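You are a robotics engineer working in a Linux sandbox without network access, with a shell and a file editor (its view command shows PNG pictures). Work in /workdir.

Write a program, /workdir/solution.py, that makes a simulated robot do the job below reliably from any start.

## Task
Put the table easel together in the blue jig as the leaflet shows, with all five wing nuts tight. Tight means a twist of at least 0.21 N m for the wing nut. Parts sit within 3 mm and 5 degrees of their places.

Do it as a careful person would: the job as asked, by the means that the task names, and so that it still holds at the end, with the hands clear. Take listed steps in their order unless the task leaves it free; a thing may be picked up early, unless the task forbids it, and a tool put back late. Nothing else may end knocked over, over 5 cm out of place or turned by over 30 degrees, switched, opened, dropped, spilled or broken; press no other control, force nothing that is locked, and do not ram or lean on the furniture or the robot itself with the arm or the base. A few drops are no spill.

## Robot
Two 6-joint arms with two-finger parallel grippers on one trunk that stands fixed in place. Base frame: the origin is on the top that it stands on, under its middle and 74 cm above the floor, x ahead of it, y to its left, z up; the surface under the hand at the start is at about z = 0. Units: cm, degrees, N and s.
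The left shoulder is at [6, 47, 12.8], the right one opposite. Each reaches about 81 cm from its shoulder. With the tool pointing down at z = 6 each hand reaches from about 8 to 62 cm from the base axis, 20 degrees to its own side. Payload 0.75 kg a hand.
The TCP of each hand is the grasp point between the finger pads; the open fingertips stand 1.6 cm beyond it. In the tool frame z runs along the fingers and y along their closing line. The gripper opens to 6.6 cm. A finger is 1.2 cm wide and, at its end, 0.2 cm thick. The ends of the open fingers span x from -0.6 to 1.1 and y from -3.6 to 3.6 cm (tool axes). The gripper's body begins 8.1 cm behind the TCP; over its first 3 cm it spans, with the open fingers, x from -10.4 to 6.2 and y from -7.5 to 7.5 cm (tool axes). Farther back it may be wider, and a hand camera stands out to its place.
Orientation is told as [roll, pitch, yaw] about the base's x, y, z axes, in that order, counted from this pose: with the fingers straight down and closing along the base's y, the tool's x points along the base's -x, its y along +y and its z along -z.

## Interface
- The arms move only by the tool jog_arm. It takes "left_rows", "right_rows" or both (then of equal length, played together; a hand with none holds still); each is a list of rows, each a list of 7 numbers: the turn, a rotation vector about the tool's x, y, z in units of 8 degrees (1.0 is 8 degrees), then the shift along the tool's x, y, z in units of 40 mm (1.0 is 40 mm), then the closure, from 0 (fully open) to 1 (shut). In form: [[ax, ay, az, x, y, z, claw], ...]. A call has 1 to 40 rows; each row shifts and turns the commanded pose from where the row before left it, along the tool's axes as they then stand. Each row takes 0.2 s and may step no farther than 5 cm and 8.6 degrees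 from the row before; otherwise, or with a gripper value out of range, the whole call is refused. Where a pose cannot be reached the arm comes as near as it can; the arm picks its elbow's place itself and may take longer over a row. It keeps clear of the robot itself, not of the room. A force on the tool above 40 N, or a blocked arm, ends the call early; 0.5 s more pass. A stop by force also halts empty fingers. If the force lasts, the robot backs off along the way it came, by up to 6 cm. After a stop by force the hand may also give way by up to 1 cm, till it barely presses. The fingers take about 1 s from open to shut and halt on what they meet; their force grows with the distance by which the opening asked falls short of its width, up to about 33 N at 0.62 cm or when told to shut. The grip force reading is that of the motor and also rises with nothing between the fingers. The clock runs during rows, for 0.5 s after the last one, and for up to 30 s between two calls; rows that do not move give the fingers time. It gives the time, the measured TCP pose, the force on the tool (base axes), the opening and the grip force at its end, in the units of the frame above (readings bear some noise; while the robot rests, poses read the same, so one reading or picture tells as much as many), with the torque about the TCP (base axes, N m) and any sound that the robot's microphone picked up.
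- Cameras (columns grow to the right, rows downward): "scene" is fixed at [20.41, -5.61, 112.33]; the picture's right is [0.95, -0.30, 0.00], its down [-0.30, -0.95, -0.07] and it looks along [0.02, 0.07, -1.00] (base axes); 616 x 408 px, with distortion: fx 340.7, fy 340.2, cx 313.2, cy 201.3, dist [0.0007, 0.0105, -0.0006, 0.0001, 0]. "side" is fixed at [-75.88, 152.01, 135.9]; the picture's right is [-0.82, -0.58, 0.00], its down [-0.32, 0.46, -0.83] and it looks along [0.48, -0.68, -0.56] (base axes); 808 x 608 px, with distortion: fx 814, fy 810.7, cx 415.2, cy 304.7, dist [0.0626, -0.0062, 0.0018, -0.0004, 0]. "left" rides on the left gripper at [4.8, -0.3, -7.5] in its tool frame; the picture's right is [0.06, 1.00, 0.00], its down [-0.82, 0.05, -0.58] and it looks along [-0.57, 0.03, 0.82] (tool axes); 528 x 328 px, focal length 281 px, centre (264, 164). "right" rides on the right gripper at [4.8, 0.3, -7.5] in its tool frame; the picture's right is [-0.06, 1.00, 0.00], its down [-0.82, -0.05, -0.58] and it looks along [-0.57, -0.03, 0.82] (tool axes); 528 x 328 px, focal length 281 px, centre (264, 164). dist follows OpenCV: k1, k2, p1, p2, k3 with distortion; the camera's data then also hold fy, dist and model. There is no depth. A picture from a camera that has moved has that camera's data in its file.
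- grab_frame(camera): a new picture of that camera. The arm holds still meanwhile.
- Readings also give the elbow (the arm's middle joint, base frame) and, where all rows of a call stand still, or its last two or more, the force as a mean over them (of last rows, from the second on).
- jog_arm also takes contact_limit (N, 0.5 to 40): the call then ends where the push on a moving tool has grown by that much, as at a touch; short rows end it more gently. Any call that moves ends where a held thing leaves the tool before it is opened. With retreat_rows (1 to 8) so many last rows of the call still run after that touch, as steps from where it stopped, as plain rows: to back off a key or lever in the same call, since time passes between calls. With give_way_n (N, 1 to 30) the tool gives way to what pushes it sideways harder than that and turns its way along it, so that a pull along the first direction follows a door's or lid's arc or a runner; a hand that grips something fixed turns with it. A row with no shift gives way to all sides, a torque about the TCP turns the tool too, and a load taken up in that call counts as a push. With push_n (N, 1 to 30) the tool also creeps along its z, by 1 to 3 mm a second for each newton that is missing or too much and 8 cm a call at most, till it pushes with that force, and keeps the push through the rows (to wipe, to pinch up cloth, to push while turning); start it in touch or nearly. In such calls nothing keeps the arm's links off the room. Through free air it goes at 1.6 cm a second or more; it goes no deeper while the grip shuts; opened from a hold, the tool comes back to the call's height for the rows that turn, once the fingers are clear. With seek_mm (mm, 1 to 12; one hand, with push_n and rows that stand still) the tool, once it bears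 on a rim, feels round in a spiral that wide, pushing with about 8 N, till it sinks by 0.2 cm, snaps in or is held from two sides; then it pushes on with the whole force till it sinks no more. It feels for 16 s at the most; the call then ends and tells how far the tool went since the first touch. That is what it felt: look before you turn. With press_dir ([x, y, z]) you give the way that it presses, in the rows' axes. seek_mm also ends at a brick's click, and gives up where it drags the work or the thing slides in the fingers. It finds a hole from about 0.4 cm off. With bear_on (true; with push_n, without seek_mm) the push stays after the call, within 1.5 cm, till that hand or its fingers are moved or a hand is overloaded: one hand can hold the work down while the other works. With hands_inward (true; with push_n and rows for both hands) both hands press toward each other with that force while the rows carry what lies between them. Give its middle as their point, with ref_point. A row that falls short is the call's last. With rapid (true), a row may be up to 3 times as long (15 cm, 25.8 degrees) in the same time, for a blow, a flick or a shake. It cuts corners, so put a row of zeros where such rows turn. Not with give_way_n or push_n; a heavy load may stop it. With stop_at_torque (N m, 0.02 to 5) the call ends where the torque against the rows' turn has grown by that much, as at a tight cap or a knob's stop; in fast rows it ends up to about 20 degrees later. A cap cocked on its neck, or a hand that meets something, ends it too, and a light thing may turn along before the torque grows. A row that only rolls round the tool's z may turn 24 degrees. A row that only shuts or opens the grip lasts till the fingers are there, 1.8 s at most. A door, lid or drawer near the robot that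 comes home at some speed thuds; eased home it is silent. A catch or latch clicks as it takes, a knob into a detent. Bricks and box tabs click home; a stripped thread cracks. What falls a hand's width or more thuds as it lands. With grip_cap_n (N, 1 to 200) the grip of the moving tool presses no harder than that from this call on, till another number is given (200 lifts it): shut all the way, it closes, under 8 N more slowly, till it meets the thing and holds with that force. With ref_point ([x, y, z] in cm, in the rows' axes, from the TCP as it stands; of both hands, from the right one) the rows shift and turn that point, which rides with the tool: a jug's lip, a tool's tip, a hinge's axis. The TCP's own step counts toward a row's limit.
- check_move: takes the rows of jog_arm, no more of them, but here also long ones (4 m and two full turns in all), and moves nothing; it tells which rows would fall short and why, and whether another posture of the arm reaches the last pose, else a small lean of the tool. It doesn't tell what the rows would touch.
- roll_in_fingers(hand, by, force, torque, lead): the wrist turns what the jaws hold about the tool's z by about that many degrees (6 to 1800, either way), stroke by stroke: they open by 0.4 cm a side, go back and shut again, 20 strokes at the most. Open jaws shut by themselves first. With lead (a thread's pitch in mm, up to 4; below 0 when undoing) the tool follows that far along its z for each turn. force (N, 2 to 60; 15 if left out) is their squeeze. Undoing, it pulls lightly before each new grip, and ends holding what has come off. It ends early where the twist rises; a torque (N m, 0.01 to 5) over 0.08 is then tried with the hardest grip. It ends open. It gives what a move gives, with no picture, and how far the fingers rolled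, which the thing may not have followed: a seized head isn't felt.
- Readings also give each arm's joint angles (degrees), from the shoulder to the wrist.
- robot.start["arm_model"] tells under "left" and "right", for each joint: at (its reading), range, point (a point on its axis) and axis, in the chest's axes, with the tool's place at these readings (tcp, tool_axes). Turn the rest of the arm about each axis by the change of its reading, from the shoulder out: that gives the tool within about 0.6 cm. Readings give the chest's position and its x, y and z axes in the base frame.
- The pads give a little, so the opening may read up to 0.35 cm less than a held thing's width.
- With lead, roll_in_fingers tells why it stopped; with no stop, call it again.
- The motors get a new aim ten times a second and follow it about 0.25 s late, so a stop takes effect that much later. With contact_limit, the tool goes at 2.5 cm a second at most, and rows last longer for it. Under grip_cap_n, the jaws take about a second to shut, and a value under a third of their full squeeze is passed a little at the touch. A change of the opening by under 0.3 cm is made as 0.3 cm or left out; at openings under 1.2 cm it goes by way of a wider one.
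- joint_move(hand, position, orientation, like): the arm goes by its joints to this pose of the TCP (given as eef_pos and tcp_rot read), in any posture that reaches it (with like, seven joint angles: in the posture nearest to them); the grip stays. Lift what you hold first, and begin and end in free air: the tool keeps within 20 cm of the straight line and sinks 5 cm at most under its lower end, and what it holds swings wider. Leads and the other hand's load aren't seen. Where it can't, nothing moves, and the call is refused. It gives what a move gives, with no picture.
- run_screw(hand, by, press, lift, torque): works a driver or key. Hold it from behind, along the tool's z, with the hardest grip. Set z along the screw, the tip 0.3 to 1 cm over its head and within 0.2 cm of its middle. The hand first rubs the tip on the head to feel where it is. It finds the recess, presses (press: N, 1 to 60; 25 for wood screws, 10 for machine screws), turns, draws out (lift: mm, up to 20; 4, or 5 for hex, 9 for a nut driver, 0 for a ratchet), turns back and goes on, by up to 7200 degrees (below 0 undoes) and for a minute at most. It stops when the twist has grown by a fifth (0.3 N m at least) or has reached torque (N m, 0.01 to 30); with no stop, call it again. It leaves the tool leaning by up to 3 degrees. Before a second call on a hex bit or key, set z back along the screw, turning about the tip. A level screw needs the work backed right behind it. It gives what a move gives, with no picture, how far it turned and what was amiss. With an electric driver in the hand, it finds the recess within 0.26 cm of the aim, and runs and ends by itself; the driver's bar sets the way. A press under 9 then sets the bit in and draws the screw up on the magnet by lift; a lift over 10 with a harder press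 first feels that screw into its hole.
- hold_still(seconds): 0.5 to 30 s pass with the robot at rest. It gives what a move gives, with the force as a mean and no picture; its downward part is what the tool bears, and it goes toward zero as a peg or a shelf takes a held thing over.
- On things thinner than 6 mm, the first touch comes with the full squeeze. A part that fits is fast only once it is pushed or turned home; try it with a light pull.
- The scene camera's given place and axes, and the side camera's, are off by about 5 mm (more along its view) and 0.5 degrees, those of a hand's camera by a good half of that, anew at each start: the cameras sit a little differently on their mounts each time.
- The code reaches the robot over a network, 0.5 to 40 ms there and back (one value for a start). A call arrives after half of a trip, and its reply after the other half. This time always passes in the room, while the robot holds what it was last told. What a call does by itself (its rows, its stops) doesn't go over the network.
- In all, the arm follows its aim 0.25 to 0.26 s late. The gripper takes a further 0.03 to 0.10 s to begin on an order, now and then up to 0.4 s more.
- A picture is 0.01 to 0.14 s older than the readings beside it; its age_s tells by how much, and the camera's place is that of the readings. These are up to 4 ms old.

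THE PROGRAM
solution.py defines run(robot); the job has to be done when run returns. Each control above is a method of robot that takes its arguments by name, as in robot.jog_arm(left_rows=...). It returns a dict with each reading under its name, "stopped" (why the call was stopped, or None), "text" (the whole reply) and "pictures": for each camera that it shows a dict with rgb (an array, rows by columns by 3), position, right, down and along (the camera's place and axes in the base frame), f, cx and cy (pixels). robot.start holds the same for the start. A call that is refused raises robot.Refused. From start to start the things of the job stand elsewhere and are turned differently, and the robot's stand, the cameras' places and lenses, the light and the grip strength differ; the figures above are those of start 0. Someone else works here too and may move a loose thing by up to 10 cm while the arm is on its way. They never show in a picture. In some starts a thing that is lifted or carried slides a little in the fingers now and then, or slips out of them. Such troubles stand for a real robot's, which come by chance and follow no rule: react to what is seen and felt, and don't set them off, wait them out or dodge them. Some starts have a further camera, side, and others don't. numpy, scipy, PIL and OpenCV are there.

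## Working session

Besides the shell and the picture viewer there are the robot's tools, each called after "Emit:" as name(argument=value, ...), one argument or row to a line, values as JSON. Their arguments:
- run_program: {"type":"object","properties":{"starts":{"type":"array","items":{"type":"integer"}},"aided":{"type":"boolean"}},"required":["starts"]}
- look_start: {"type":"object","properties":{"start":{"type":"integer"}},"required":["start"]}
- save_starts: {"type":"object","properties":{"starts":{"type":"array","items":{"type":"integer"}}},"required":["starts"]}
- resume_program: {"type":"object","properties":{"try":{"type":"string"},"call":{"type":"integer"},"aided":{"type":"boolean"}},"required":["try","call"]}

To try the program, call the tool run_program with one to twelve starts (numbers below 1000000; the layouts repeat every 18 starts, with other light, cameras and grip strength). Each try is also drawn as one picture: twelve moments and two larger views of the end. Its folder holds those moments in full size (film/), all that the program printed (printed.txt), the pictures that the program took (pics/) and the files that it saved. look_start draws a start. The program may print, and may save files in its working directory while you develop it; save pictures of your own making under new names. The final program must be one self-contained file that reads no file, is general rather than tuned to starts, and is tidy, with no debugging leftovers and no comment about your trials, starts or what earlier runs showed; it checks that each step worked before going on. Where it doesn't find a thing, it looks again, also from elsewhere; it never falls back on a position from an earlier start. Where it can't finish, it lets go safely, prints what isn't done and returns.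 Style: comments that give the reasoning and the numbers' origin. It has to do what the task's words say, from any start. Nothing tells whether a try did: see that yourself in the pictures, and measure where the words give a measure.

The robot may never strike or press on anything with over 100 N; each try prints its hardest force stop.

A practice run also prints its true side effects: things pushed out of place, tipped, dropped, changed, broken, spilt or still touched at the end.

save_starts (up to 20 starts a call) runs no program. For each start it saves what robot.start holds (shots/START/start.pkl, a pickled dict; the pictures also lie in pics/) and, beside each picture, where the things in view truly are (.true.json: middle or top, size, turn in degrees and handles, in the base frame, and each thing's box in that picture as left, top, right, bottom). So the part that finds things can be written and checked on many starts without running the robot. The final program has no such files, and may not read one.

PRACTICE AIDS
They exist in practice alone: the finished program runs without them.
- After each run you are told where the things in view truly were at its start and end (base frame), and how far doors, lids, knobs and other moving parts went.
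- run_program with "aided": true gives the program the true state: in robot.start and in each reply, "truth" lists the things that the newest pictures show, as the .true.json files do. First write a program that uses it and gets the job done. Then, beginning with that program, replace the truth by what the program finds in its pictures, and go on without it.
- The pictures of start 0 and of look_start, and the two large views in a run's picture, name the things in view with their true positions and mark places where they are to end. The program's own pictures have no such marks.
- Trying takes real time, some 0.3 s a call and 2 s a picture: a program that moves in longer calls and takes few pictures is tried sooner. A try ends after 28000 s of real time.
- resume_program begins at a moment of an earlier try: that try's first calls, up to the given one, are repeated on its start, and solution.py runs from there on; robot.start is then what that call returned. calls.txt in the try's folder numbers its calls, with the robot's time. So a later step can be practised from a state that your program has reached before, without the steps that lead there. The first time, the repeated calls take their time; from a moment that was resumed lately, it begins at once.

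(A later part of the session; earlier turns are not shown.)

Emit:
run_program(
  starts=[1],
  aided=true,
)

```text
start 1: the program ran to its end; ended at 31 s after 34 calls; force stops 0; side effects: easel jig was pushed out of place; picture: runs/002_start1/film.png
truly, at the start (base frame, cm): picture ledge middle [29.9, -24.0, 3.8], turned 20.0 degrees; head rail middle [33.0, -31.3, 3.0], turned 0.0 degrees; easel leg middle [25.1, 37.2, 1.7], turned -68.0 degrees; easel leg middle [29.9, 31.2, 1.7], turned -83.0 degrees; easel mast middle [30.7, 25.7, 1.7], turned -83.0 degrees; hinged prop middle [41.2, 21.4, 1.5], turned -83.0 degrees; thick washer middle [42.0, -40.1, 2.1], turned -90.0 degrees; wing nut middle [16.4, -35.5, 0.5], turned 141.0 degrees; wing nut middle [46.2, -32.6, 1.6], turned -51.0 degrees; wing nut middle [25.7, -43.0, 1.6], turned -43.0 degrees; wing nut middle [45.0, -46.4, 0.9], turned 94.0 degrees; wing nut middle [44.2, -25.7, 1.6], turned -22.0 degrees; easel jig middle [30.5, -1.6, 2.4], turned -90.0 degrees; prop leg middle [29.2, 19.8, 1.6], turned to 0.0 degrees (shut 0.0, open 30.0); rail board middle [33.0, -34.1, 1.0], turned -90.0 degrees; easel leaflet middle [60.0, 1.3, 13.3], turned -86.0 degrees
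truly, at the end (base frame, cm): picture ledge middle [29.9, -24.0, 3.8], turned 20.0 degrees; head rail middle [33.0, -31.3, 3.0], turned 0.0 degrees; easel leg middle [23.3, 40.2, 1.7], turned -65.0 degrees; easel leg middle [28.4, 34.4, 1.7], turned -79.0 degrees; easel mast middle [29.6, 28.9, 1.7], turned -79.0 degrees; hinged prop middle [40.3, 25.4, 1.5], turned -79.0 degrees; thick washer middle [42.0, -40.1, 2.1], turned -90.0 degrees; wing nut middle [16.4, -35.5, 0.5], turned 141.0 degrees; wing nut middle [46.2, -32.6, 1.6], turned -51.0 degrees; wing nut middle [25.7, -43.0, 1.6], turned -43.0 degrees; wing nut middle [45.0, -46.4, 0.9], turned 94.0 degrees; wing nut middle [44.2, -25.7, 1.6], turned -22.0 degrees; easel jig middle [12.7, 23.0, 3.9], turned -73.0 degrees; prop leg middle [28.4, 23.1, 1.6], turned to 0.0 degrees (shut 0.0, open 30.0); leg board middle [28.9, 31.9, 0.6], turned -79.0 degrees; rail board middle [33.0, -34.1, 1.0], turned -90.0 degrees
truly, parts that move: prop leg turns from 0 (shut) to 30 (open) degrees: 0 at the start, 0 to 0 on the way, 0 at the end
'left_opening', 'left_grip_force', 'left_joint angles', 'left_elbow', 'right_eef_pos', 'right_tcp_rot', 'right_force', 'right_ft_torque', 'right_opening', 'right_grip_force', 'right_joint angles', 'right_elbow', "left joints allow a turn about the tool's z of", 'chest position', 'chest axes', 'truth', 'pictures']) dict_keys([])
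taken
dict_keys(['stopped', 'text', 'taken', 'truth', 'pictures']) dict_keys(['left'])
left cmd [59.88 16.3  25.23] [  0. -25.   0.] got [54.74 14.62 25.04] [ -0.4 -22.6   0.3] F [-2.6, 1.6, 1.0] None t 3.7
left cmd [54.59 16.3  17.95] [  0. -25.   0.] got [49.26 14.38 16.99] [  0.2 -21.8  -0.1] F [13.2, -12.2, 2.3] None t 5.1
left cmd [49.88 16.3  11.48] [  0. -25.   0.] got [44.3  14.39 10.98] [  0.2 -22.    0. ] F [10.1, -10.5, -0.4] None t 6.3
left cmd [59.88  6.3  25.23] [  0. -25.   0.] got [51.2   7.52 20.8 ] [ -0.2 -22.5  -0.1] F [-7.5, 8.4, -2.8] None t 8.0
left cmd [54.59  6.3  17.95] [  0. -25.   0.] got [46.06  7.56 12.7 ] [  0.5 -21.9  -0.2] F [13.2, -15.8, 0.9] None t 9.5
left cmd [49.88  6.3  11.48] [  0. -25.   0.] got [40.98  7.53  6.67] [  0.5 -22.2  -0.2] F [9.3, -12.7, -1.7] None t 10.7
left cmd [59.88 -1.7  25.23] [  0. -25.   0.] got [47.92  2.13 16.53] [ -0.1 -22.8  -0.2] F [-5.1, 6.8, -0.1] None t 12.4
left cmd [54.59 -1.7  17.95] [  0. -25.   0.] got [42.58  2.21  8.3 ] [  0.8 -22.1  -0.4] F [11.8, -16.7, -0.9] None t 13.8
left cmd [49.88 -1.7  11.48] [  0. -25.   0.] got [40.13  2.34  5.73] [ -1.2 -25.9  -1.2] F [12.6, -11.2, 17.1] None t 15.0
left cmd [30. 25. 25.] [0. 0. 0.] got [18.38 28.62 17.36] [-0.8  1.3 -0.1] F [4.2, -6.2, 3.1] None t 18.0
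right cmd [59.88 -3.7  25.23] [  0. -25.   0.] got [ 51.31 -16.17  27.51] [ -0.2 -16.7  -0.1] F [-5.2, -4.3, -2.7] None t 20.8
right cmd [54.59 -3.7  17.95] [  0. -25.   0.] got [ 45.12 -16.11  19.94] [ -1.3 -15.6   0.4] F [11.8, 11.1, 4.0] None t 22.3
right cmd [49.88 -3.7  11.48] [  0. -25.   0.] got [ 39.47 -16.21  14.41] [ -1.3 -15.8   0.3] F [9.1, 8.9, 0.7] None t 23.5
right cmd [ 59.88 -13.7   25.23] [  0. -25.   0.] got [ 51.26 -26.4   27.17] [ -0.6 -16.4  -0.1] F [-11.3, -6.3, -8.4] None t 25.5
right cmd [ 54.59 -13.7   17.95] [  0. -25.   0.] got [ 45.18 -26.19  20.36] [ -0.8 -15.6   0.2] F [11.5, 5.7, 2.8] None t 26.9
right cmd [ 49.88 -13.7   11.48] [  0. -25.   0.] got [ 39.54 -26.36  14.84] [ -0.8 -15.8   0. ] F [8.1, 6.1, 0.2] None t 28.0
right cmd [ 30. -30.  25.] [0. 0. 0.] got [ 21.69 -42.62  31.19] [-0.2  8.4 -0.3] F [0.0, 0.3, -5.3] None t 30.6
```

```bash
cd /workdir; ls runs/002_start1 runs/002_start1/pics | head -70; head -c 3000 runs/002_start1/printed.txt; head -20 runs/002_start1/calls.txt
```

```text
runs/002_start1:
calls.txt
film
film.png
pics
printed.txt
solution.py

runs/002_start1/pics:
000_left.json
000_left.png
000_right.json
000_right.png
000_scene.json
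000_scene.png
000_side.json
000_side.png
002_left.json
002_left.png
004_left.json
004_left.png
007_left.json
007_left.png
009_left.json
009_left.png
011_left.json
011_left.png
013_left.json
013_left.png
016_left.json
016_left.png
018_left.json
018_left.png
020_left.json
020_left.png
022_left.json
022_left.png
026_right.json
026_right.png
028_right.json
028_right.png
031_right.json
031_right.png
033_right.json
033_right.png
035_right.json
035_right.png
037_right.json
037_right.png
/workdir/runs/002_start1 ['.link', 'solution.py', 'printed.txt', 'pics'] ['Refused', 'start']
left cmd [30.  5. 25.] [  0. -15.   0.] got [30.07  4.85 24.47] [  0.5 -14.5  -0.3] F [8.2, -15.1, 6.0] None t 1.1
clock: 1.1
left_eef_pos: [30.07, 4.85, 24.47]
left_tcp_rot: [0.5, -14.5, -0.3]
left_force: [8.2, -15.1, 6.0]
left_ft_torque: [0.14, 0.18, 0.03]
left_opening: 6.61
left_grip_force: 0.1
left_joint angles: [65.7, 22.3, 0.0, 57.1, -13.4, 94.8, 63.7]
left_elbow: [13.01, 31.6, 38.3]
right_eef_pos: [33.93, -41.53, 31.9]
right_tcp_rot: [-0.3, 0.6, 0.0]
right_force: [0.9, 0.7, 2.3]
right_ft_torque: [0.06, 0.3, 0.04]
right_opening: 6.61
right_grip_force: 0.2
right_joint angles: [11.2, -11.4, 0.0, 85.0, -0.2, 107.1, 11.1]
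right_elbow: [5.9, -47.0, 43.42]
left joints allow a turn about the tool's z of: [230.0, -110.0]
chest position: [0.02, 0.01, 12.8]
chest axes: [[1.0, 0.0, 0.0], [0.0, 1.0, 0.0], [0.0, 0.0, 1.0]]
dict_keys(['stopped', 'text', 'clock', 'left_eef_pos', 'left_tcp_rot', 'left_force', 'left_ft_torque', 'left_opening', 'left_grip_force', 'left_joint angles', 'left_elbow', 'right_eef_pos', 'right_tcp_rot', 'right_force', 'right_ft_torque', 'right_opening', 'right_grip_force', 'right_joint angles', 'right_elbow', "left joints allow a turn about the tool's z of", 'chest position', 'chest axes', 'truth', 'pictures']) dict_keys([])
taken
dict_keys(['stopped', 'text', 'taken', 'truth', 'pictures']) dict_keys(['left'])
left cmd [59.88 16.3  25.23] [  0. -25.   0.] got [54.74 14.62 25.04] [ -0.4 -22.6   0.3] F [-2.6, 1.6, 1.0] None t 3.7
left cmd [54.59 16.3  17.95] [  0. -25.   0.] got [49.26 14.38 16.99] [  0.2 -21.8  -0.1] F [13.2, -12.2, 2.3] None t 5.1
left cmd [49.88 16.3  11.48] [  0. -25.   0.] got [44.3  14.39 10.98] [  0.2 -22.    0. ] F [10.1, -10.5, -0.4] None t 6.3
left cmd [59.88  6.3  25.23] [  0. -25.   0.] got [51.2   7.52 20.8 ] [ -0.2 -22.5  -0.1] F [-7.5, 8.4, -2.8] None t 8.0
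left cmd [54.59  6.3  17.95] [  0. -25.   0.] got [46.06  7.56 12.7 ] [  0.5 -21.9  -0.2] F [13.2, -15.8, 0.9] None t 9.5
left cmd [49.88  6.3  11.48] [  0. -25.   0.] got [40.98  7.53  6.67] [  0.5 -22.2  -0.2] F [9.3, -12.7, -1.7] None t 10.7
left cmd [59.88 -1.7  25.23] [  0. -25.   0.] got [47.92  2.13 16.53] [ -0.1 -22.8  -0.2] F [-5.1, 6.8, -0.1] None t 12.4
left cmd [54.59 -1.7  17.95] [  0. -25.   0.] got [42.58  2.21  8.3 ] [  0.8 -22.1  -0.4] F [11.8, -16.7, -0.9] None t 13.8
left cmd [49.88 -1.7  11.48] [  0. -25.   0.] got [40.13  2.34  5.73] [ -1.2 -25.9  -1.2] F [12.6, -11.2, 17.1] None t 15.0
left cmd [30. 25. 25.] [0. 0. 0.] got [18.38 28.62 17.36] [-0.8  1.3 -0.1] F [4.2, -6.2, 3.1] None t 18.0
right cmd [59.88 -3.7  25.23] [  0. -25.   0.] got [ 51.31 -16.17  27.51] [ -0.2 -16.7  -0.1] F [-5.2, -4.3, -2.7] None t 20.8
right cmd [54.59 -3.7  17.95] [  0. -25.   0.] got [ 45.12 -16.11  19.94] [ -1.3 -15.6   0.4] F [11.8, 11.1, 4.0] None t 22.3
right cmd [49.88 -3.7  11.48] [  0. -25.   0.] got [ 39.47 -16.21  14.41] [ -1.3 -15.8   0.3] F [91 1.1 s jog_arm
2 1.1 s grab_frame
3 3.7 s jog_arm
4 3.7 s grab_frame
5 5.1 s jog_arm
6 5.2 s grab_frame
7 6.3 s jog_arm
8 6.4 s grab_frame
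9 8.0 s jog_arm
10 8.1 s grab_frame
11 9.5 s jog_arm
12 9.6 s grab_frame
13 10.7 s jog_arm
14 10.8 s grab_frame
15 12.4 s jog_arm
16 12.4 s grab_frame
17 13.8 s jog_arm
18 13.8 s grab_frame
19 15.0 s jog_arm
20 15.0 s grab_frame
```

```bash
cd /workdir; cat > dev/mont.py <<'EOF'
import sys, cv2, numpy as np, os
# mont.py out cols scale rot180 files...
out, cols, sc, rot = sys.argv[1], int(sys.argv[2]), float(sys.argv[3]), int(sys.argv[4])
ims=[]
for f in sys.argv[5:]:
    im=cv2.imread(f)
    if rot: im=im[::-1,::-1].copy()
    im=cv2.resize(im,None,fx=sc,fy=sc,interpolation=cv2.INTER_CUBIC if sc>1 else cv2.INTER_AREA)
    cv2.putText(im,os.path.basename(f)[:-4],(4,14),0,0.45,(0,255,255),1)
    ims.append(im)
h=max(i.shape[0] for i in ims); w=max(i.shape[1] for i in ims)
rows=(len(ims)+cols-1)//cols
M=np.zeros((rows*h,cols*w,3),np.uint8)
for k,i in enumerate(ims): M[k//cols*h:k//cols*h+i.shape[0],k%cols*w:k%cols*w+i.shape[1]]=i
cv2.imwrite(out,M)
EOF
python3 dev/mont.py v/a.png 3 1 1 runs/002_start1/pics/0{02,04,07,09,11,13,16,18,20,22}_left.png runs/002_start1/pics/0{26,28,31,33,35}_right.png
```

```text
(no output)
```

View /workdir/v/a.png

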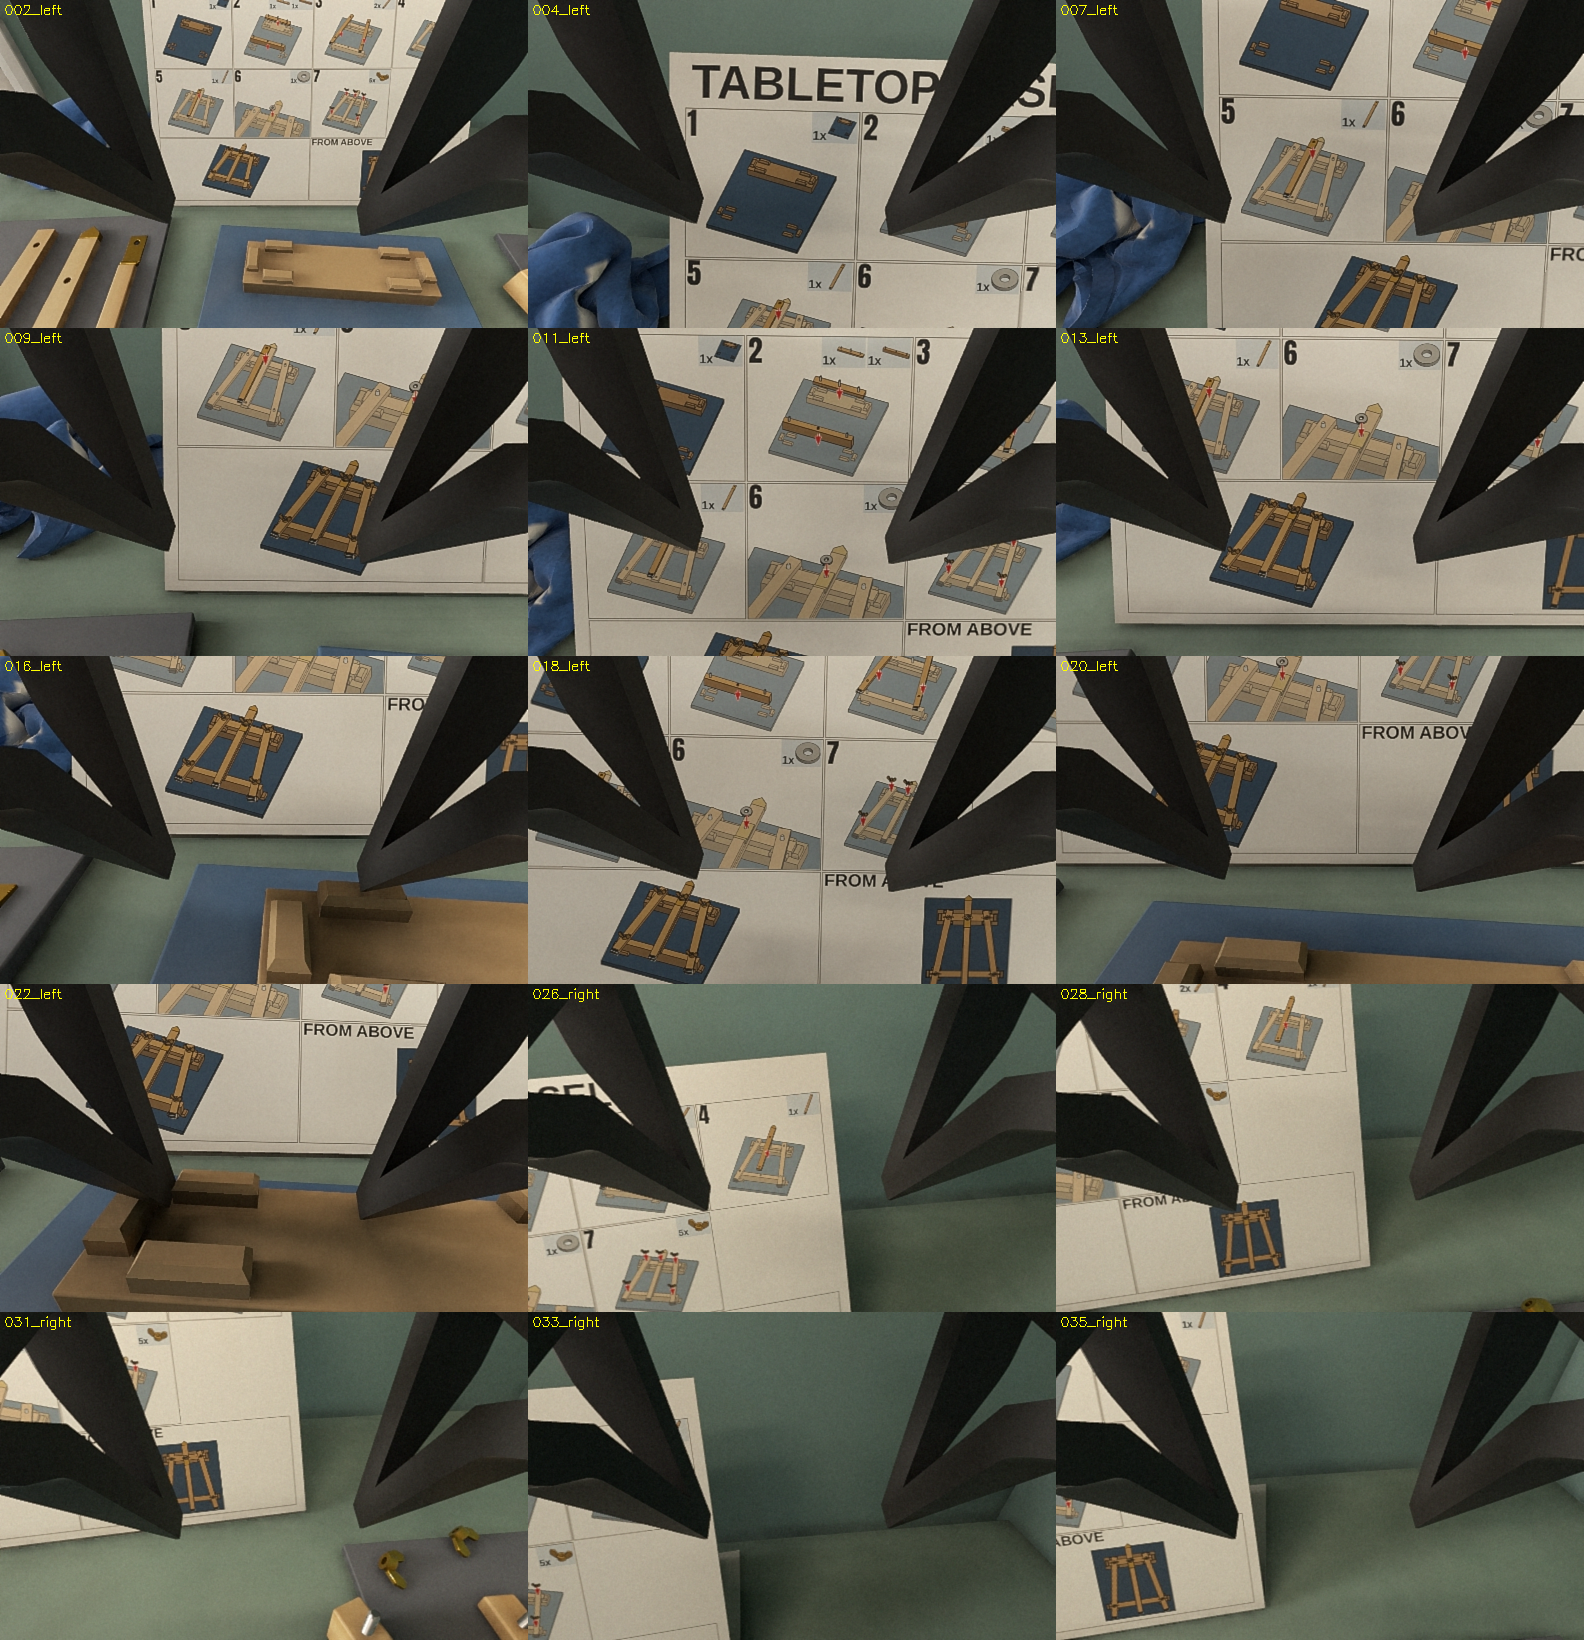

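```bash
cd /workdir; python3 -c "
import cv2, numpy as np
def crop(f,x0,y0,w,h,s):
    im=cv2.imread('runs/002_start1/pics/'+f+'.png')[::-1,::-1]
    return cv2.resize(im[y0:y0+h,x0:x0+w],None,fx=s,fy=s,interpolation=cv2.INTER_CUBIC)
a=[crop('011_left',230,15,150,135,3.4),crop('007_left',170,110,150,135,3.4),crop('013_left',225,20,150,135,3.4),crop('016_left',160,35,150,135,3.4),crop('018_left',365,193,150,135,3.4),crop('028_right',160,0,150,135,3.4)]
cv2.imwrite('v/a.png',np.vstack([np.hstack(a[:3]),np.hstack(a[3:])]))
"
```

```text
(no output)
```

View /workdir/v/a.png

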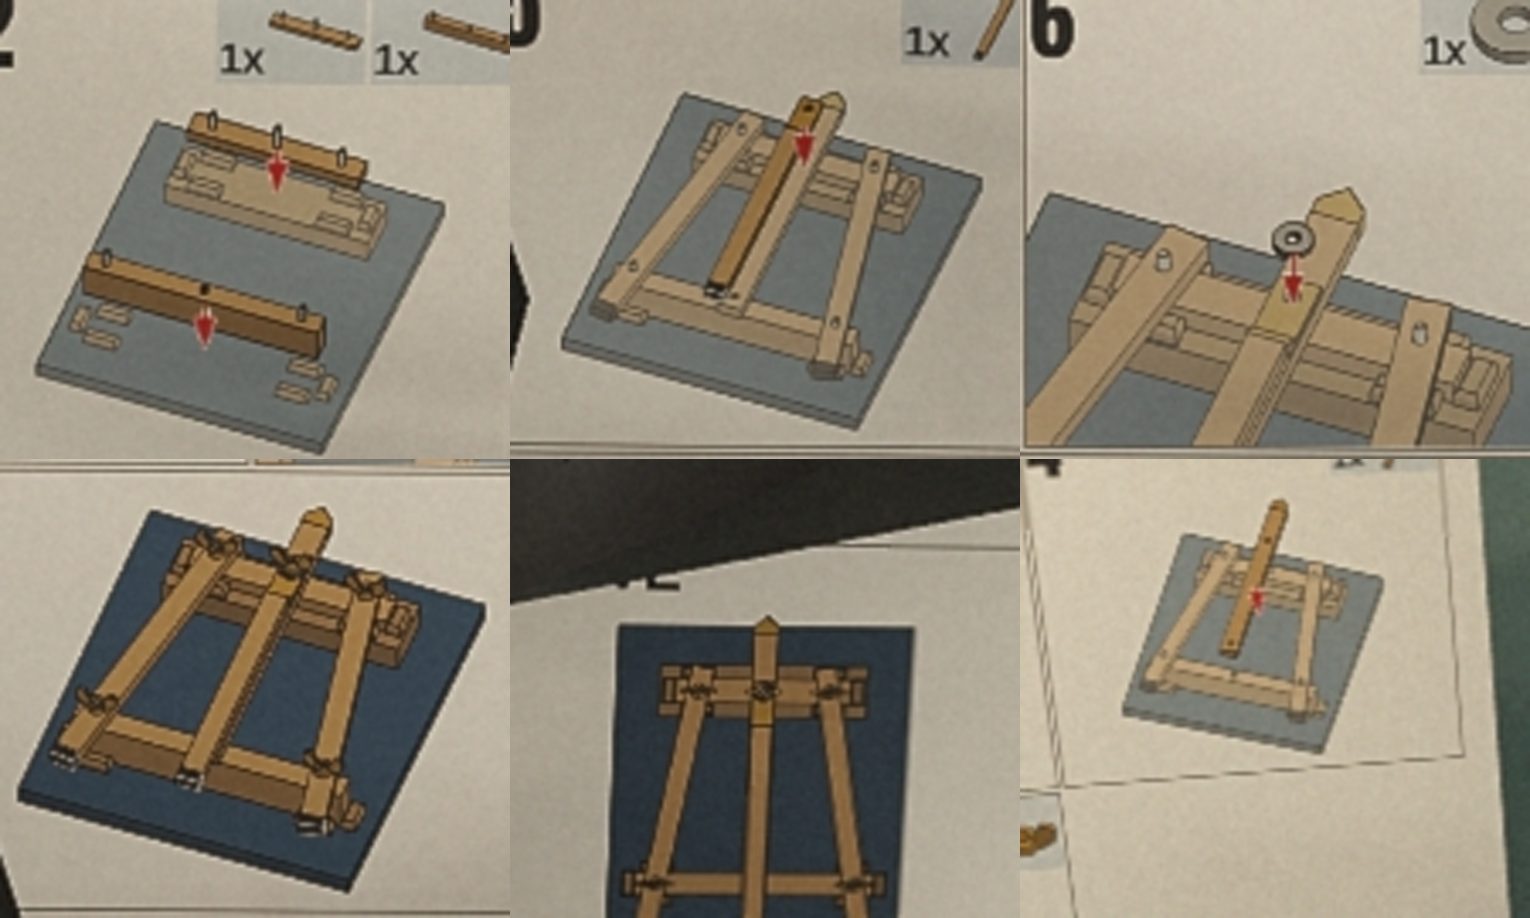

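Emit:
look_start(
  start=11,
)

```text
clock: 0.0
left_eef_pos: [35.0, 4.18, 21.58]
left_tcp_rot: [0.8, 0.5, -0.3]
left_force: [-2.4, 2.0, -2.1]
left_ft_torque: [-0.05, 0.0, -0.03]
left_opening: 6.6
left_grip_force: 0.0
left_joint angles: [55.9, 39.0, 0.0, 33.3, 0.0, 108.8, 55.6]
left_elbow: [19.2, 27.5, 32.41]
right_eef_pos: [29.81, -29.34, 31.63]
right_tcp_rot: [-0.5, 0.6, 0.2]
right_force: [0.2, 1.2, 0.3]
right_ft_torque: [-0.02, 0.02, 0.03]
right_opening: 6.6
right_grip_force: 0.0
right_joint angles: [36.6, -9.3, 0.0, 83.4, 0.0, 106.7, 36.3]
right_elbow: [6.79, -46.4, 43.4]
chest position: [-0.0, 0.0, 12.8]
chest axes: [[1.0, 0.0, 0.0], [0.0, 1.0, 0.0], [0.0, 0.0, 1.0]]
pictures: runs/003_start11/pics/000_scene.png, runs/003_start11/pics/000_right.png, runs/003_start11/pics/000_left.png, runs/003_start11/pics/000_side.png
```

View /workdir/runs/003_start11/pics/000_scene.png

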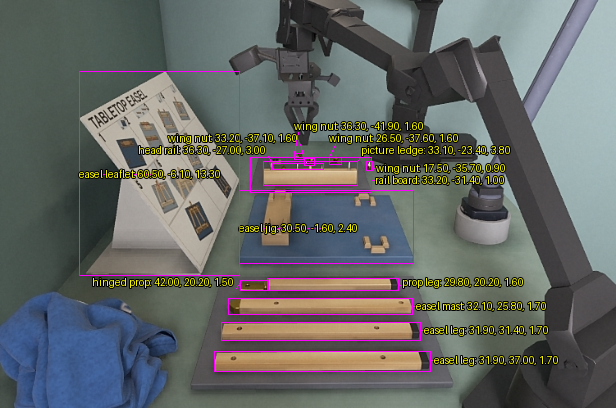

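```bash
cd /workdir; python3 - <<'EOF'
import pickle, numpy as np
for i in (0,1,3,7):
    s=pickle.load(open(f'shots/{i}/start.pkl','rb'))
    for side in ('left','right'):
        m=s['arm_model'][side]
        P=np.array(m['point']); A=np.array(m['axis']); t=np.array(m['tcp'])
        print(i,side,m['at'],'L',np.linalg.norm(P[3]-P[1]).round(2),np.linalg.norm(P[5]-P[3]).round(2),np.linalg.norm(t-P[5]).round(2), 'upper elev',np.degrees(np.arctan2(P[3,2]-P[1,2],np.linalg.norm((P[3]-P[1])[:2]))).round(2),'fore elev',np.degrees(np.arctan2(P[5,2]-P[3,2],np.linalg.norm((P[5]-P[3])[:2]))).round(2), (t+s['chest position']-s[side+'_eef_pos']).round(2))
    for c in ('left','right'):
        p=s['pictures'][c]
        from scipy.spatial.transform import Rotation as Rot
        R=Rot.from_euler('xyz',s[c+'_tcp_rot'],degrees=True).as_matrix()@np.diag([-1.,1,-1])
        print('   cam',c,(R.T@(p['position']-s[c+'_eef_pos'])).round(3),(R.T@p['right']).round(4),(R.T@p['down']).round(4),(R.T@p['along']).round(4))
EOF
```

```text
0 left [55.12, 33.33, 0.0, 43.41, 0.03, 104.32, 54.82] L 30.59 30.01 19.97 upper elev 45.46 fore elev 13.26 [ 0.04  0.02 -0.01]
0 right [20.56, 3.98, 0.0, 82.12, -0.08, 94.8, 20.4] L 30.59 30.01 19.97 upper elev 74.8 fore elev 3.9 [ 0.03 -0.01 -0.02]
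   cam left [ 4.686 -0.267 -7.446] [6.060e-02 9.982e-01 3.000e-04] [-0.8169  0.0497 -0.5745] [-0.5735  0.0346  0.8185]
   cam right [ 4.744  0.306 -7.447] [-5.980e-02  9.982e-01 -4.000e-04] [-0.8167 -0.0492 -0.5749] [-0.5739 -0.0341  0.8181]
1 left [63.93, 39.77, 0.0, 31.84, 0.03, 109.44, 63.63] L 30.59 30.0 19.97 upper elev 39.0 fore elev 18.38 [0.02 0.01 0.  ]
1 right [11.18, -11.38, 0.0, 84.95, -0.15, 107.18, 11.08] L 30.59 30.0 19.98 upper elev 89.85 fore elev 16.44 [ 0.01 -0.02  0.  ]
   cam left [ 4.741 -0.309 -7.453] [ 5.840e-02  9.983e-01 -3.000e-04] [-0.8167  0.0475 -0.5751] [-0.5741  0.0338  0.8181]
   cam right [ 4.732  0.261 -7.484] [-0.0604  0.9981  0.    ] [-0.8159 -0.0494 -0.5761] [-0.575  -0.0348  0.8174]
3 left [-16.01, 1.87, 0.0, 92.82, -0.12, 86.91, -15.82] L 30.59 30.0 19.98 upper elev 76.91 fore elev -4.68 [0.02 0.02 0.01]
3 right [18.87, -8.32, 0.0, 93.3, -0.1, 95.75, 19.04] L 30.59 30.0 19.98 upper elev 87.09 fore elev 5.03 [0.01 0.03 0.02]
   cam left [ 4.749 -0.283 -7.487] [5.920e-02 9.983e-01 3.000e-04] [-0.8171  0.0486 -0.5742] [-0.5733  0.0338  0.8187]
   cam right [ 4.75   0.284 -7.502] [-6.130e-02  9.981e-01  5.000e-04] [-0.8168 -0.0498 -0.5749] [-0.5737 -0.0355  0.8182]
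7 left [0.02, -3.79, 0.0, 89.93, -0.18, 94.88, -0.23] L 30.59 30.0 19.97 upper elev 82.56 fore elev 3.86 [0.02 0.   0.  ]
7 right [20.41, -22.97, 0.0, 107.17, -0.14, 96.39, 20.36] L 30.59 30.01 19.97 upper elev 78.25 fore elev 5.8 [ 0.02  0.   -0.02]
   cam left [ 4.76  -0.3   -7.499] [6.140e-02 9.981e-01 2.000e-04] [-0.8162  0.0502 -0.5757] [-0.5745  0.0352  0.8177]
   cam right [ 4.726  0.261 -7.491] [-5.880e-02  9.983e-01  5.000e-04] [-0.8162 -0.0478 -0.5758] [-0.5749 -0.0342  0.8175]
```

```bash
cd /workdir && cat > dev/kin.py <<'EOF'
import numpy as np, cv2, time, os, pickle
from scipy.spatial.transform import Rotation as Rot
R0 = np.diag([-1., 1., -1.])
def rpy2R(a): return Rot.from_euler('xyz', a, degrees=True).as_matrix() @ R0
def R2rpy(R): return Rot.from_matrix(R @ R0).as_euler('xyz', degrees=True)
def Rx(a): c,s=np.cos(a),np.sin(a); return np.array([[1,0,0],[0,c,-s],[0,s,c]])
def Ry(a): c,s=np.cos(a),np.sin(a); return np.array([[c,0,s],[0,1,0],[-s,0,c]])
def Rz(a): c,s=np.cos(a),np.sin(a); return np.array([[c,-s,0],[s,c,0],[0,0,1]])
SH = {'left': np.array([6,47,12.8]), 'right': np.array([6,-47,12.8])}
SG = {'left': -1., 'right': 1.}
T0 = Ry(-np.pi/2) @ R0
def fk(side, q, full=False):
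    """q: six joint angles, rad, as read"""
    s = SG[side]
    A = Rz(s*q[0]); B = A @ Ry(q[1]); e = SH[side] + B @ [6,0,30]
    C = B @ Ry(q[2]); w = e + C @ [30,0,0]
    D = C @ Rx(s*q[3]); E = D @ Ry(q[4]); F = E @ Rx(s*q[5])
    p = w + F[:,0]*19.975
    if full:
        return p, F @ T0, [SH[side], SH[side], e, w, w, w], [s*A[:,2], B[:,1], C[:,1], s*C[:,0], E[:,1], s*E[:,0]]
    return p, F @ T0
def ik(side, p, R):
    s = SG[side]; F = R @ T0.T
    w = np.asarray(p) - F[:,0]*19.975 - SH[side]
    az = np.arctan2(w[1], w[0]); r = np.hypot(w[0], w[1]); d = np.linalg.norm(w)
    L1 = np.hypot(6,30); L2 = 30.
    c = (d*d - L1*L1 - L2*L2)/(2*L1*L2)
    if abs(c) > 1: return None
    bend = np.arccos(c)
    el = np.arctan2(w[2], r) + np.arctan2(L2*np.sin(bend), L1+L2*np.cos(bend))
    q1 = np.arctan2(30,6) - el; q2 = bend - np.arctan2(30,6) + 0*q1
    q2 = -(el - bend) - q1 + np.pi/2 - np.pi/2
    M = (Rz(az) @ Ry(q1+q2)).T @ F
    q4 = np.arccos(np.clip(M[0,0],-1,1)); q3 = np.arctan2(M[1,0], -M[2,0]); q5 = np.arctan2(M[0,1], M[0,2])
    return np.array([s*az, q1, q2, s*q3, q4, s*q5])
def qread(r, side):
    a = np.array(r[side+'_joint angles'], float)
    return np.radians([a[0], a[1], a[3]-90, a[4], a[5], a[6]])
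LO = np.radians([-175,-104,2-90,-175,-105,-175]); HI = np.radians([175,70,178-90,175,126,175])
def reach(side, p, R, m=2):
    q = ik(side, p, R)
    return q is not None and np.all(q > LO+np.radians(m)) and np.all(q < HI-np.radians(m))
EOF
python3 - <<'EOF'
import sys; sys.path.insert(0,'dev')
from kin import *
for i in (0,1,3,7):
    s=pickle.load(open(f'shots/{i}/start.pkl','rb'))
    for side in ('left','right'):
        q=qread(s,side); p,R=fk(side,q)
        print(p.round(2),s[side+'_eef_pos'],R2rpy(R).round(1),s[side+'_tcp_rot'],np.degrees(ik(side,p,R)-q).round(3))
import re
for l in open('runs/002_start1/printed.txt'):
    if 'joint' in l or 'eef' in l or 'tcp_rot' in l: print(l[:100].strip())
p,R=fk('left',np.radians([65.7,22.3,57.1-90,-13.4,94.8,63.7])); print(p,R2rpy(R))
EOF
```

```text
[34.8   5.72 21.51] [34.74, 5.73, 21.52] [ 0.8  0.6 -0.3] [0.9, 0.6, -0.3] [ 0.  0. -0. -0.  0.  0.]
[ 41.3  -33.77  24.38] [41.25, -33.79, 24.41] [-0.4  0.8  0.2] [-0.4, 0.8, 0.1] [ 0.  0.  0.  0.  0. -0.]
[28.85  0.36 21.51] [28.8, 0.41, 21.54] [ 0.9  0.4 -0.3] [0.9, 0.4, -0.2] [ 0. -0.  0.  0. -0.  0.]
[ 33.92 -41.51  31.89] [33.92, -41.51, 31.9] [-0.2  0.8  0.1] [-0.3, 0.7, 0.0] [-0. -0.  0.  0.  0. -0.]
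[40.92 57.05 20.16] [40.84, 57.04, 20.17] [-0.3  1.6  0.2] [-0.3, 1.5, 0.2] [ 0.  0. -0.  0.  0.  0.]
[ 35.57 -36.91  25.99] [35.52, -36.96, 25.99] [-0.3  0.6 -0.1] [-0.3, 0.6, -0.2] [-0. -0.  0.  0. -0. -0.]
[39.58 47.07 25.2 ] [39.55, 47.04, 25.16] [ 0.2  1.  -0.2] [0.2, 1.0, -0.2] [-0. -0.  0.  0.  0.  0.]
[ 27.98 -38.86  25.82] [27.97, -38.89, 25.81] [-0.3  0.5 -0. ] [-0.3, 0.5, 0.0] [ 0.  0. -0. -0.  0.  0.]
left_eef_pos: [30.07, 4.85, 24.47]
left_tcp_rot: [0.5, -14.5, -0.3]
left_joint angles: [65.7, 22.3, 0.0, 57.1, -13.4, 94.8, 63.7]
right_eef_pos: [33.93, -41.53, 31.9]
right_tcp_rot: [-0.3, 0.6, 0.0]
right_joint angles: [11.2, -11.4, 0.0, 85.0, -0.2, 107.1, 11.1]
left joints allow a turn about the tool's z of: [230.0, -110.0]
dict_keys(['stopped', 'text', 'clock', 'left_eef_pos', 'left_tcp_rot', 'left_force', 'left_ft_torque
[30.09763338  4.83930155 24.45800035] [  0.4926702  -14.47637421  -0.25676588]
```

```bash
cd /workdir && df -h . | tail -1; cat > dev/logw.py <<'EOF'
class Logged:
    """Development only: records every call and reply."""
    def __init__(s, robot):
        s._r = robot; s.start = robot.start; s.Refused = robot.Refused
        s._f = open('log.pkl', 'wb'); s._put('start', {}, robot.start)
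    def _put(s, name, kw, r):
        r = dict(r)
        if 'pictures' in r: r['pictures'] = {c: {k: v for k, v in p.items() if k != 'rgb'} for c, p in r['pictures'].items()}
        pickle.dump((name, kw, r), s._f); s._f.flush()
    def note(s, name, **kw): s._put('note', {'name': name}, kw)
    def __getattr__(s, name):
        fn = getattr(s._r, name)
        def call(**kw):
            r = fn(**kw); s._put(name, kw, r); return r
        return call
EOF
cat > dev/arm0.py <<'EOF'
class Arm:
    def __init__(s, robot, side):
        s.robot, s.side, s.last = robot, side, robot.start
        s.cp, s.cR = s.pose()
        s.claw = 0.
    def pose(s, r=None):
        r = r or s.last
        return np.array(r[s.side+'_eef_pos'], float), rpy2R(r[s.side+'_tcp_rot'])
    def rows(s, p, R, step=3.0, turn=8.0):
        p = np.array(p, float)
        rv = Rot.from_matrix(s.cR.T @ R).as_rotvec()
        n = int(max(1, np.ceil(np.linalg.norm(p-s.cp)/step), np.ceil(np.degrees(np.linalg.norm(rv))/turn)))
        rows = []; Rc = s.cR.copy(); dR = Rot.from_rotvec(rv/n).as_matrix()
        for i in range(n):
            d = Rc.T @ ((p-s.cp)/n)
            rows.append([*(np.degrees(rv/n)/8), *(d/4), s.claw]); Rc = Rc @ dR
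        s.cp, s.cR = p, R
        return [[float(v) for v in r] for r in rows]
    def go(s, p, R=None, step=3.0, turn=8.0, hold=0, **kw):
        R = s.cR if R is None else R
        if not reach(s.side, p, R):
            print('unreachable', p, R2rpy(R)); return None
        rows = s.rows(p, R, step, turn) + [[0,0,0,0,0,0,s.claw]]*hold
        for i in range(0, len(rows), 40):
            s.last = s.robot.jog_arm(**{s.side+'_rows': rows[i:i+40]}, **kw)
        mp, mR = s.pose()
        print(s.side[0], 'cmd', np.round(s.cp,2), np.round(R2rpy(s.cR),1), 'err', np.round(mp-s.cp,2), np.round(np.degrees(Rot.from_matrix(mR@s.cR.T).as_rotvec()),1), 'F', s.last[s.side+'_force'], s.last['stopped'] or '', s.last['clock'])
        return s.last
    def pic(s): return s.robot.grab_frame(camera=s.side)
EOF
cat dev/kin.py dev/logw.py dev/arm0.py > solution.py; cat >> solution.py <<'EOF'
np.set_printoptions(suppress=True)
def run(robot):
    robot = Logged(robot)
    L = Arm(robot, 'left'); A = Arm(robot, 'right')
    def view(arm, tgt, dist, pitch=20, yaw=0, roll=0, lead=12):
        R = rpy2R([roll, pitch, yaw])
        a = np.radians(35-lead)
        d = R @ np.array([-np.sin(a), 0, np.cos(a)])
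        p = np.array(tgt) - d*dist - R @ np.array([4.8, 0, -7.5])
        if p[2] < 7.5 and tgt[1] > 15: p[2] = 7.5
        if p[2] < 9.5 and tgt[1] <= 15: p[2] = 9.5
        if arm.go(p, R): arm.pic()
    view(L, (32,29,2), 32, 20, -30)
    view(L, (32,29,2), 30, 20, 0)
    view(L, (32,29,2), 30, 20, -90)
    view(L, (41,23,2), 14, 10, -90)
    view(L, (41,23,2), 14, 0, -20)
    view(L, (41,34,2), 14, 10, -20)
    view(L, (23,34,2), 14, 10, -90)
    view(L, (23,23,2), 14, 10, -90)
    view(L, (21,7,1), 14, 0, -70)
    view(L, (40,5,4), 14, 0, -50)
    view(L, (30,0,1), 30, 0, -60)
    L.go([30,30,25], rpy2R([0,0,-30]))
    view(A, (33,-31,2), 32, 20, 0)
    view(A, (33,-31,2), 32, 20, 60)
    view(A, (42,-37,2), 13, 0, 0)
    view(A, (42,-37,2), 13, 0, 70)
    view(A, (40,-31.5,2), 13, 0, 0)
    view(A, (33,-37,2), 13, 0, 0)
    view(A, (33,-37,2), 13, 0, 70)
    view(A, (26.5,-37.6,2), 13, 0, -40)
    view(A, (17.5,-35.7,1), 13, 0, 40)
    view(A, (17.5,-35.7,1), 13, 0, 100)
    view(A, (35,-25,4), 18, 0, 90)
    view(A, (26,-25,4), 15, 0, 0)
    view(A, (40,-25,4), 15, 0, 0)
    for yaw in (0, 45, 90):
        for pitch, dist in ((20, 32), (0, 26), (-15,22)):
            view(A, (30.5,-1.6,1), dist, pitch, yaw)
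    view(A, (40,-8,4), 14, 0, 0)
    view(A, (40,-8,4), 14, 0, 90)
    view(A, (21,-11,1), 14, 0, 0)
    view(A, (21,-11,1), 14, 0, 90)
    # small steps
    A.go([30,-5,15], rpy2R([0,0,0]))
    for k in range(4): A.go(A.cp+[0.1,0,0])
    for k in range(6): A.go(A.cp+[-0.1,0,0])
    for k in range(6): A.go(A.cp+[0,0,0.1])
    for k in range(6): A.go(A.cp+[0,0,-0.1])
    A.go(A.cp, hold=5)
    A.go(A.cp, hold=10)
    A.pic()
    A.claw=1; A.go(A.cp, hold=5); A.pic(); print(A.last['text'])
    A.claw=.5; A.go(A.cp, hold=5); A.pic(); print(A.last['right_opening'])
EOF
```

```text
/dev/vda        252G  1.5G   80G   2% /
```

Emit:
run_program(
  starts=[11],
  aided=true,
)

```text
start 11: the program ran to its end; ended at 103 s after 99 calls; force stops 0; side effects: none; picture: runs/004_start11/film.png
truly, at the start (base frame, cm): picture ledge middle [33.1, -23.4, 3.8], turned 1.0 degrees; head rail middle [36.3, -27.0, 3.0], turned 1.0 degrees; easel leg middle [31.9, 37.0, 1.7], turned -90.0 degrees; easel leg middle [31.9, 31.4, 1.7], turned -90.0 degrees; easel mast middle [32.1, 25.8, 1.7], turned -90.0 degrees; hinged prop middle [42.0, 20.2, 1.5], turned -90.0 degrees; thick washer middle [42.3, -37.2, 2.1], turned -89.0 degrees; wing nut middle [17.5, -35.7, 0.9], turned 86.0 degrees; wing nut middle [26.5, -37.6, 1.6], turned 159.0 degrees; wing nut middle [33.2, -37.1, 1.6], turned 129.0 degrees; wing nut middle [36.3, -41.9, 1.6], turned 68.0 degrees; wing nut middle [40.2, -31.5, 1.6], turned 85.0 degrees; easel jig middle [30.5, -1.6, 2.4], turned -90.0 degrees; prop leg middle [29.8, 20.2, 1.6], turned to 0.0 degrees (shut 0.0, open 30.0); easel leaflet middle [60.5, -6.1, 13.3], turned -91.0 degrees; rail board middle [33.2, -31.4,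 1.0], turned -89.0 degrees
truly, at the end (base frame, cm): picture ledge middle [33.1, -23.4, 3.8], turned 1.0 degrees; head rail middle [36.3, -27.0, 3.0], turned 1.0 degrees; easel leg middle [31.9, 37.0, 1.7], turned -90.0 degrees; easel leg middle [31.9, 31.4, 1.7], turned -90.0 degrees; easel mast middle [32.1, 25.8, 1.7], turned -90.0 degrees; hinged prop middle [42.0, 20.2, 1.5], turned -90.0 degrees; thick washer middle [42.3, -37.2, 2.1], turned -89.0 degrees; wing nut middle [17.5, -35.7, 0.9], turned 86.0 degrees; wing nut middle [26.5, -37.6, 1.6], turned 159.0 degrees; wing nut middle [33.2, -37.1, 1.6], turned 129.0 degrees; wing nut middle [36.3, -41.9, 1.6], turned 68.0 degrees; wing nut middle [40.2, -31.5, 1.6], turned 85.0 degrees; easel jig middle [30.5, -1.6, 2.4], turned -90.0 degrees; easel leaflet middle [60.5, -6.1, 13.3], turned -91.0 degrees; leg board middle [32.0, 28.6, 0.6], turned -90.0 degrees; prop leg middle [29.8, 20.2, 1.6], turned to 0.0 degrees (shut 0.0, open 30.0)
truly, parts that move: prop leg turns from 0 (shut) to 30 (open) degrees: 0 at the start, 0 to 0 on the way, 0 at the end
 err [11.34 -6.11 -0.94] [ -0.8   0.1 -18.1] F [-2.0, -1.5, -2.1]  85.4
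r cmd [29.8 -5.  15.2] [0. 0. 0.] err [11.34 -6.1  -1.04] [ -0.8   0.1 -18.1] F [-2.1, -1.9, -1.3]  86.2
r cmd [29.8 -5.  15.3] [0. 0. 0.] err [11.26 -6.18 -1.12] [ -1.1   0.3 -18.1] F [-5.1, -5.5, -3.1]  86.9
r cmd [29.8 -5.  15.4] [0. 0. 0.] err [11.14 -6.15 -1.21] [ -1.2   0.4 -18.1] F [-5.7, -5.9, -4.9]  87.7
r cmd [29.8 -5.  15.5] [0. 0. 0.] err [11.13 -6.16 -1.17] [ -1.2   0.4 -18.1] F [-7.3, -7.1, -5.1]  88.4
r cmd [29.8 -5.  15.6] [0. 0. 0.] err [11.16 -6.12 -1.09] [ -1.2   0.4 -18.1] F [-6.6, -7.0, -4.3]  89.2
r cmd [29.8 -5.  15.5] [0. 0. 0.] err [11.16 -6.12 -0.98] [ -1.2   0.3 -18.1] F [-2.3, -2.4, -1.5]  89.9
r cmd [29.8 -5.  15.4] [0. 0. 0.] err [11.16 -6.11 -0.88] [ -1.1   0.3 -18.1] F [-5.7, -5.4, -2.6]  90.6
r cmd [29.8 -5.  15.3] [0. 0. 0.] err [11.16 -6.1  -0.77] [ -1.1   0.3 -18.1] F [-8.2, -7.5, -2.3]  91.4
r cmd [29.8 -5.  15.2] [0. 0. 0.] err [11.22 -6.06 -0.68] [ -1.    0.3 -18.1] F [-1.8, -2.4, 0.9]  92.1
r cmd [29.8 -5.  15.1] [0. 0. 0.] err [11.23 -6.06 -0.58] [ -1.    0.2 -18.1] F [-0.5, -1.0, 0.2]  92.9
r cmd [29.8 -5.  15. ] [0. 0. 0.] err [11.27 -5.98 -0.59] [ -0.7   0.  -18.1] F [3.5, 3.0, 4.2]  93.6
r cmd [29.8 -5.  15. ] [0. 0. 0.] err [11.26 -5.99 -0.63] [ -0.8   0.1 -18.1] F [2.5, 3.2, 3.4]  95.4
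r cmd [29.8 -5.  15. ] [0. 0. 0.] err [11.27 -6.   -0.67] [ -0.8   0.1 -18.1] F [0.7, 1.1, 1.1]  98.1
r cmd [29.8 -5.  15. ] [0. 0. 0.] err [11.23 -6.   -0.68] [ -0.9   0.2 -18.1] F [-0.5, -1.1, 1.0]  100.7
clock: 100.7
left_eef_pos: [29.91, 30.24, 24.75]
left_tcp_rot: [-0.8, -0.5, -30.0]
left_force: [0.1, -0.9, -0.8]
left_mean force: [0.03, -0.1, 0.04]
left_ft_torque: [0.03, 0.02, 0.02]
left_opening: 6.6
left_grip_force: 0.1
left_joint angles: [34.5, -13.0, 0.0, 100.4, 0.8, 92.1, 4.5]
left_elbow: [5.2, 47.49, 43.39]
right_eef_pos: [41.03, -11.0, 14.32]
right_tcp_rot: [-0.9, 0.1, -18.1]
right_force: [-0.5, -1.1, 1.0]
right_mean force: [-1.69, -1.65, 0.81]
right_ft_torque: [-0.15, 0.15, -0.02]
right_opening: 0.0
right_grip_force: 22.6
right_joint angles: [45.9, 31.0, 0.0, 61.3, -0.3, 88.7, 64.0]
right_elbow: [20.31, -32.21, 35.5]
right joints allow a turn about the tool's z of: [110.0, -240.0]
chest position: [-0.0, 0.0, 12.8]
chest axes: [[1.0, 0.0, 0.0], [0.0, 1.0, 0.0], [0.0, 0.0, 1.0]]
hardest press of base, trunk or arm so far: 47 N
stops so far: 1
r cmd [29.8 -5.  15. ] [0. 0. 0.] err [11.24 -5.98 -0.82] [ -0.8   0.2 -18.1] F [4.8, 5.1, 2.6]  102.9
3.3
```

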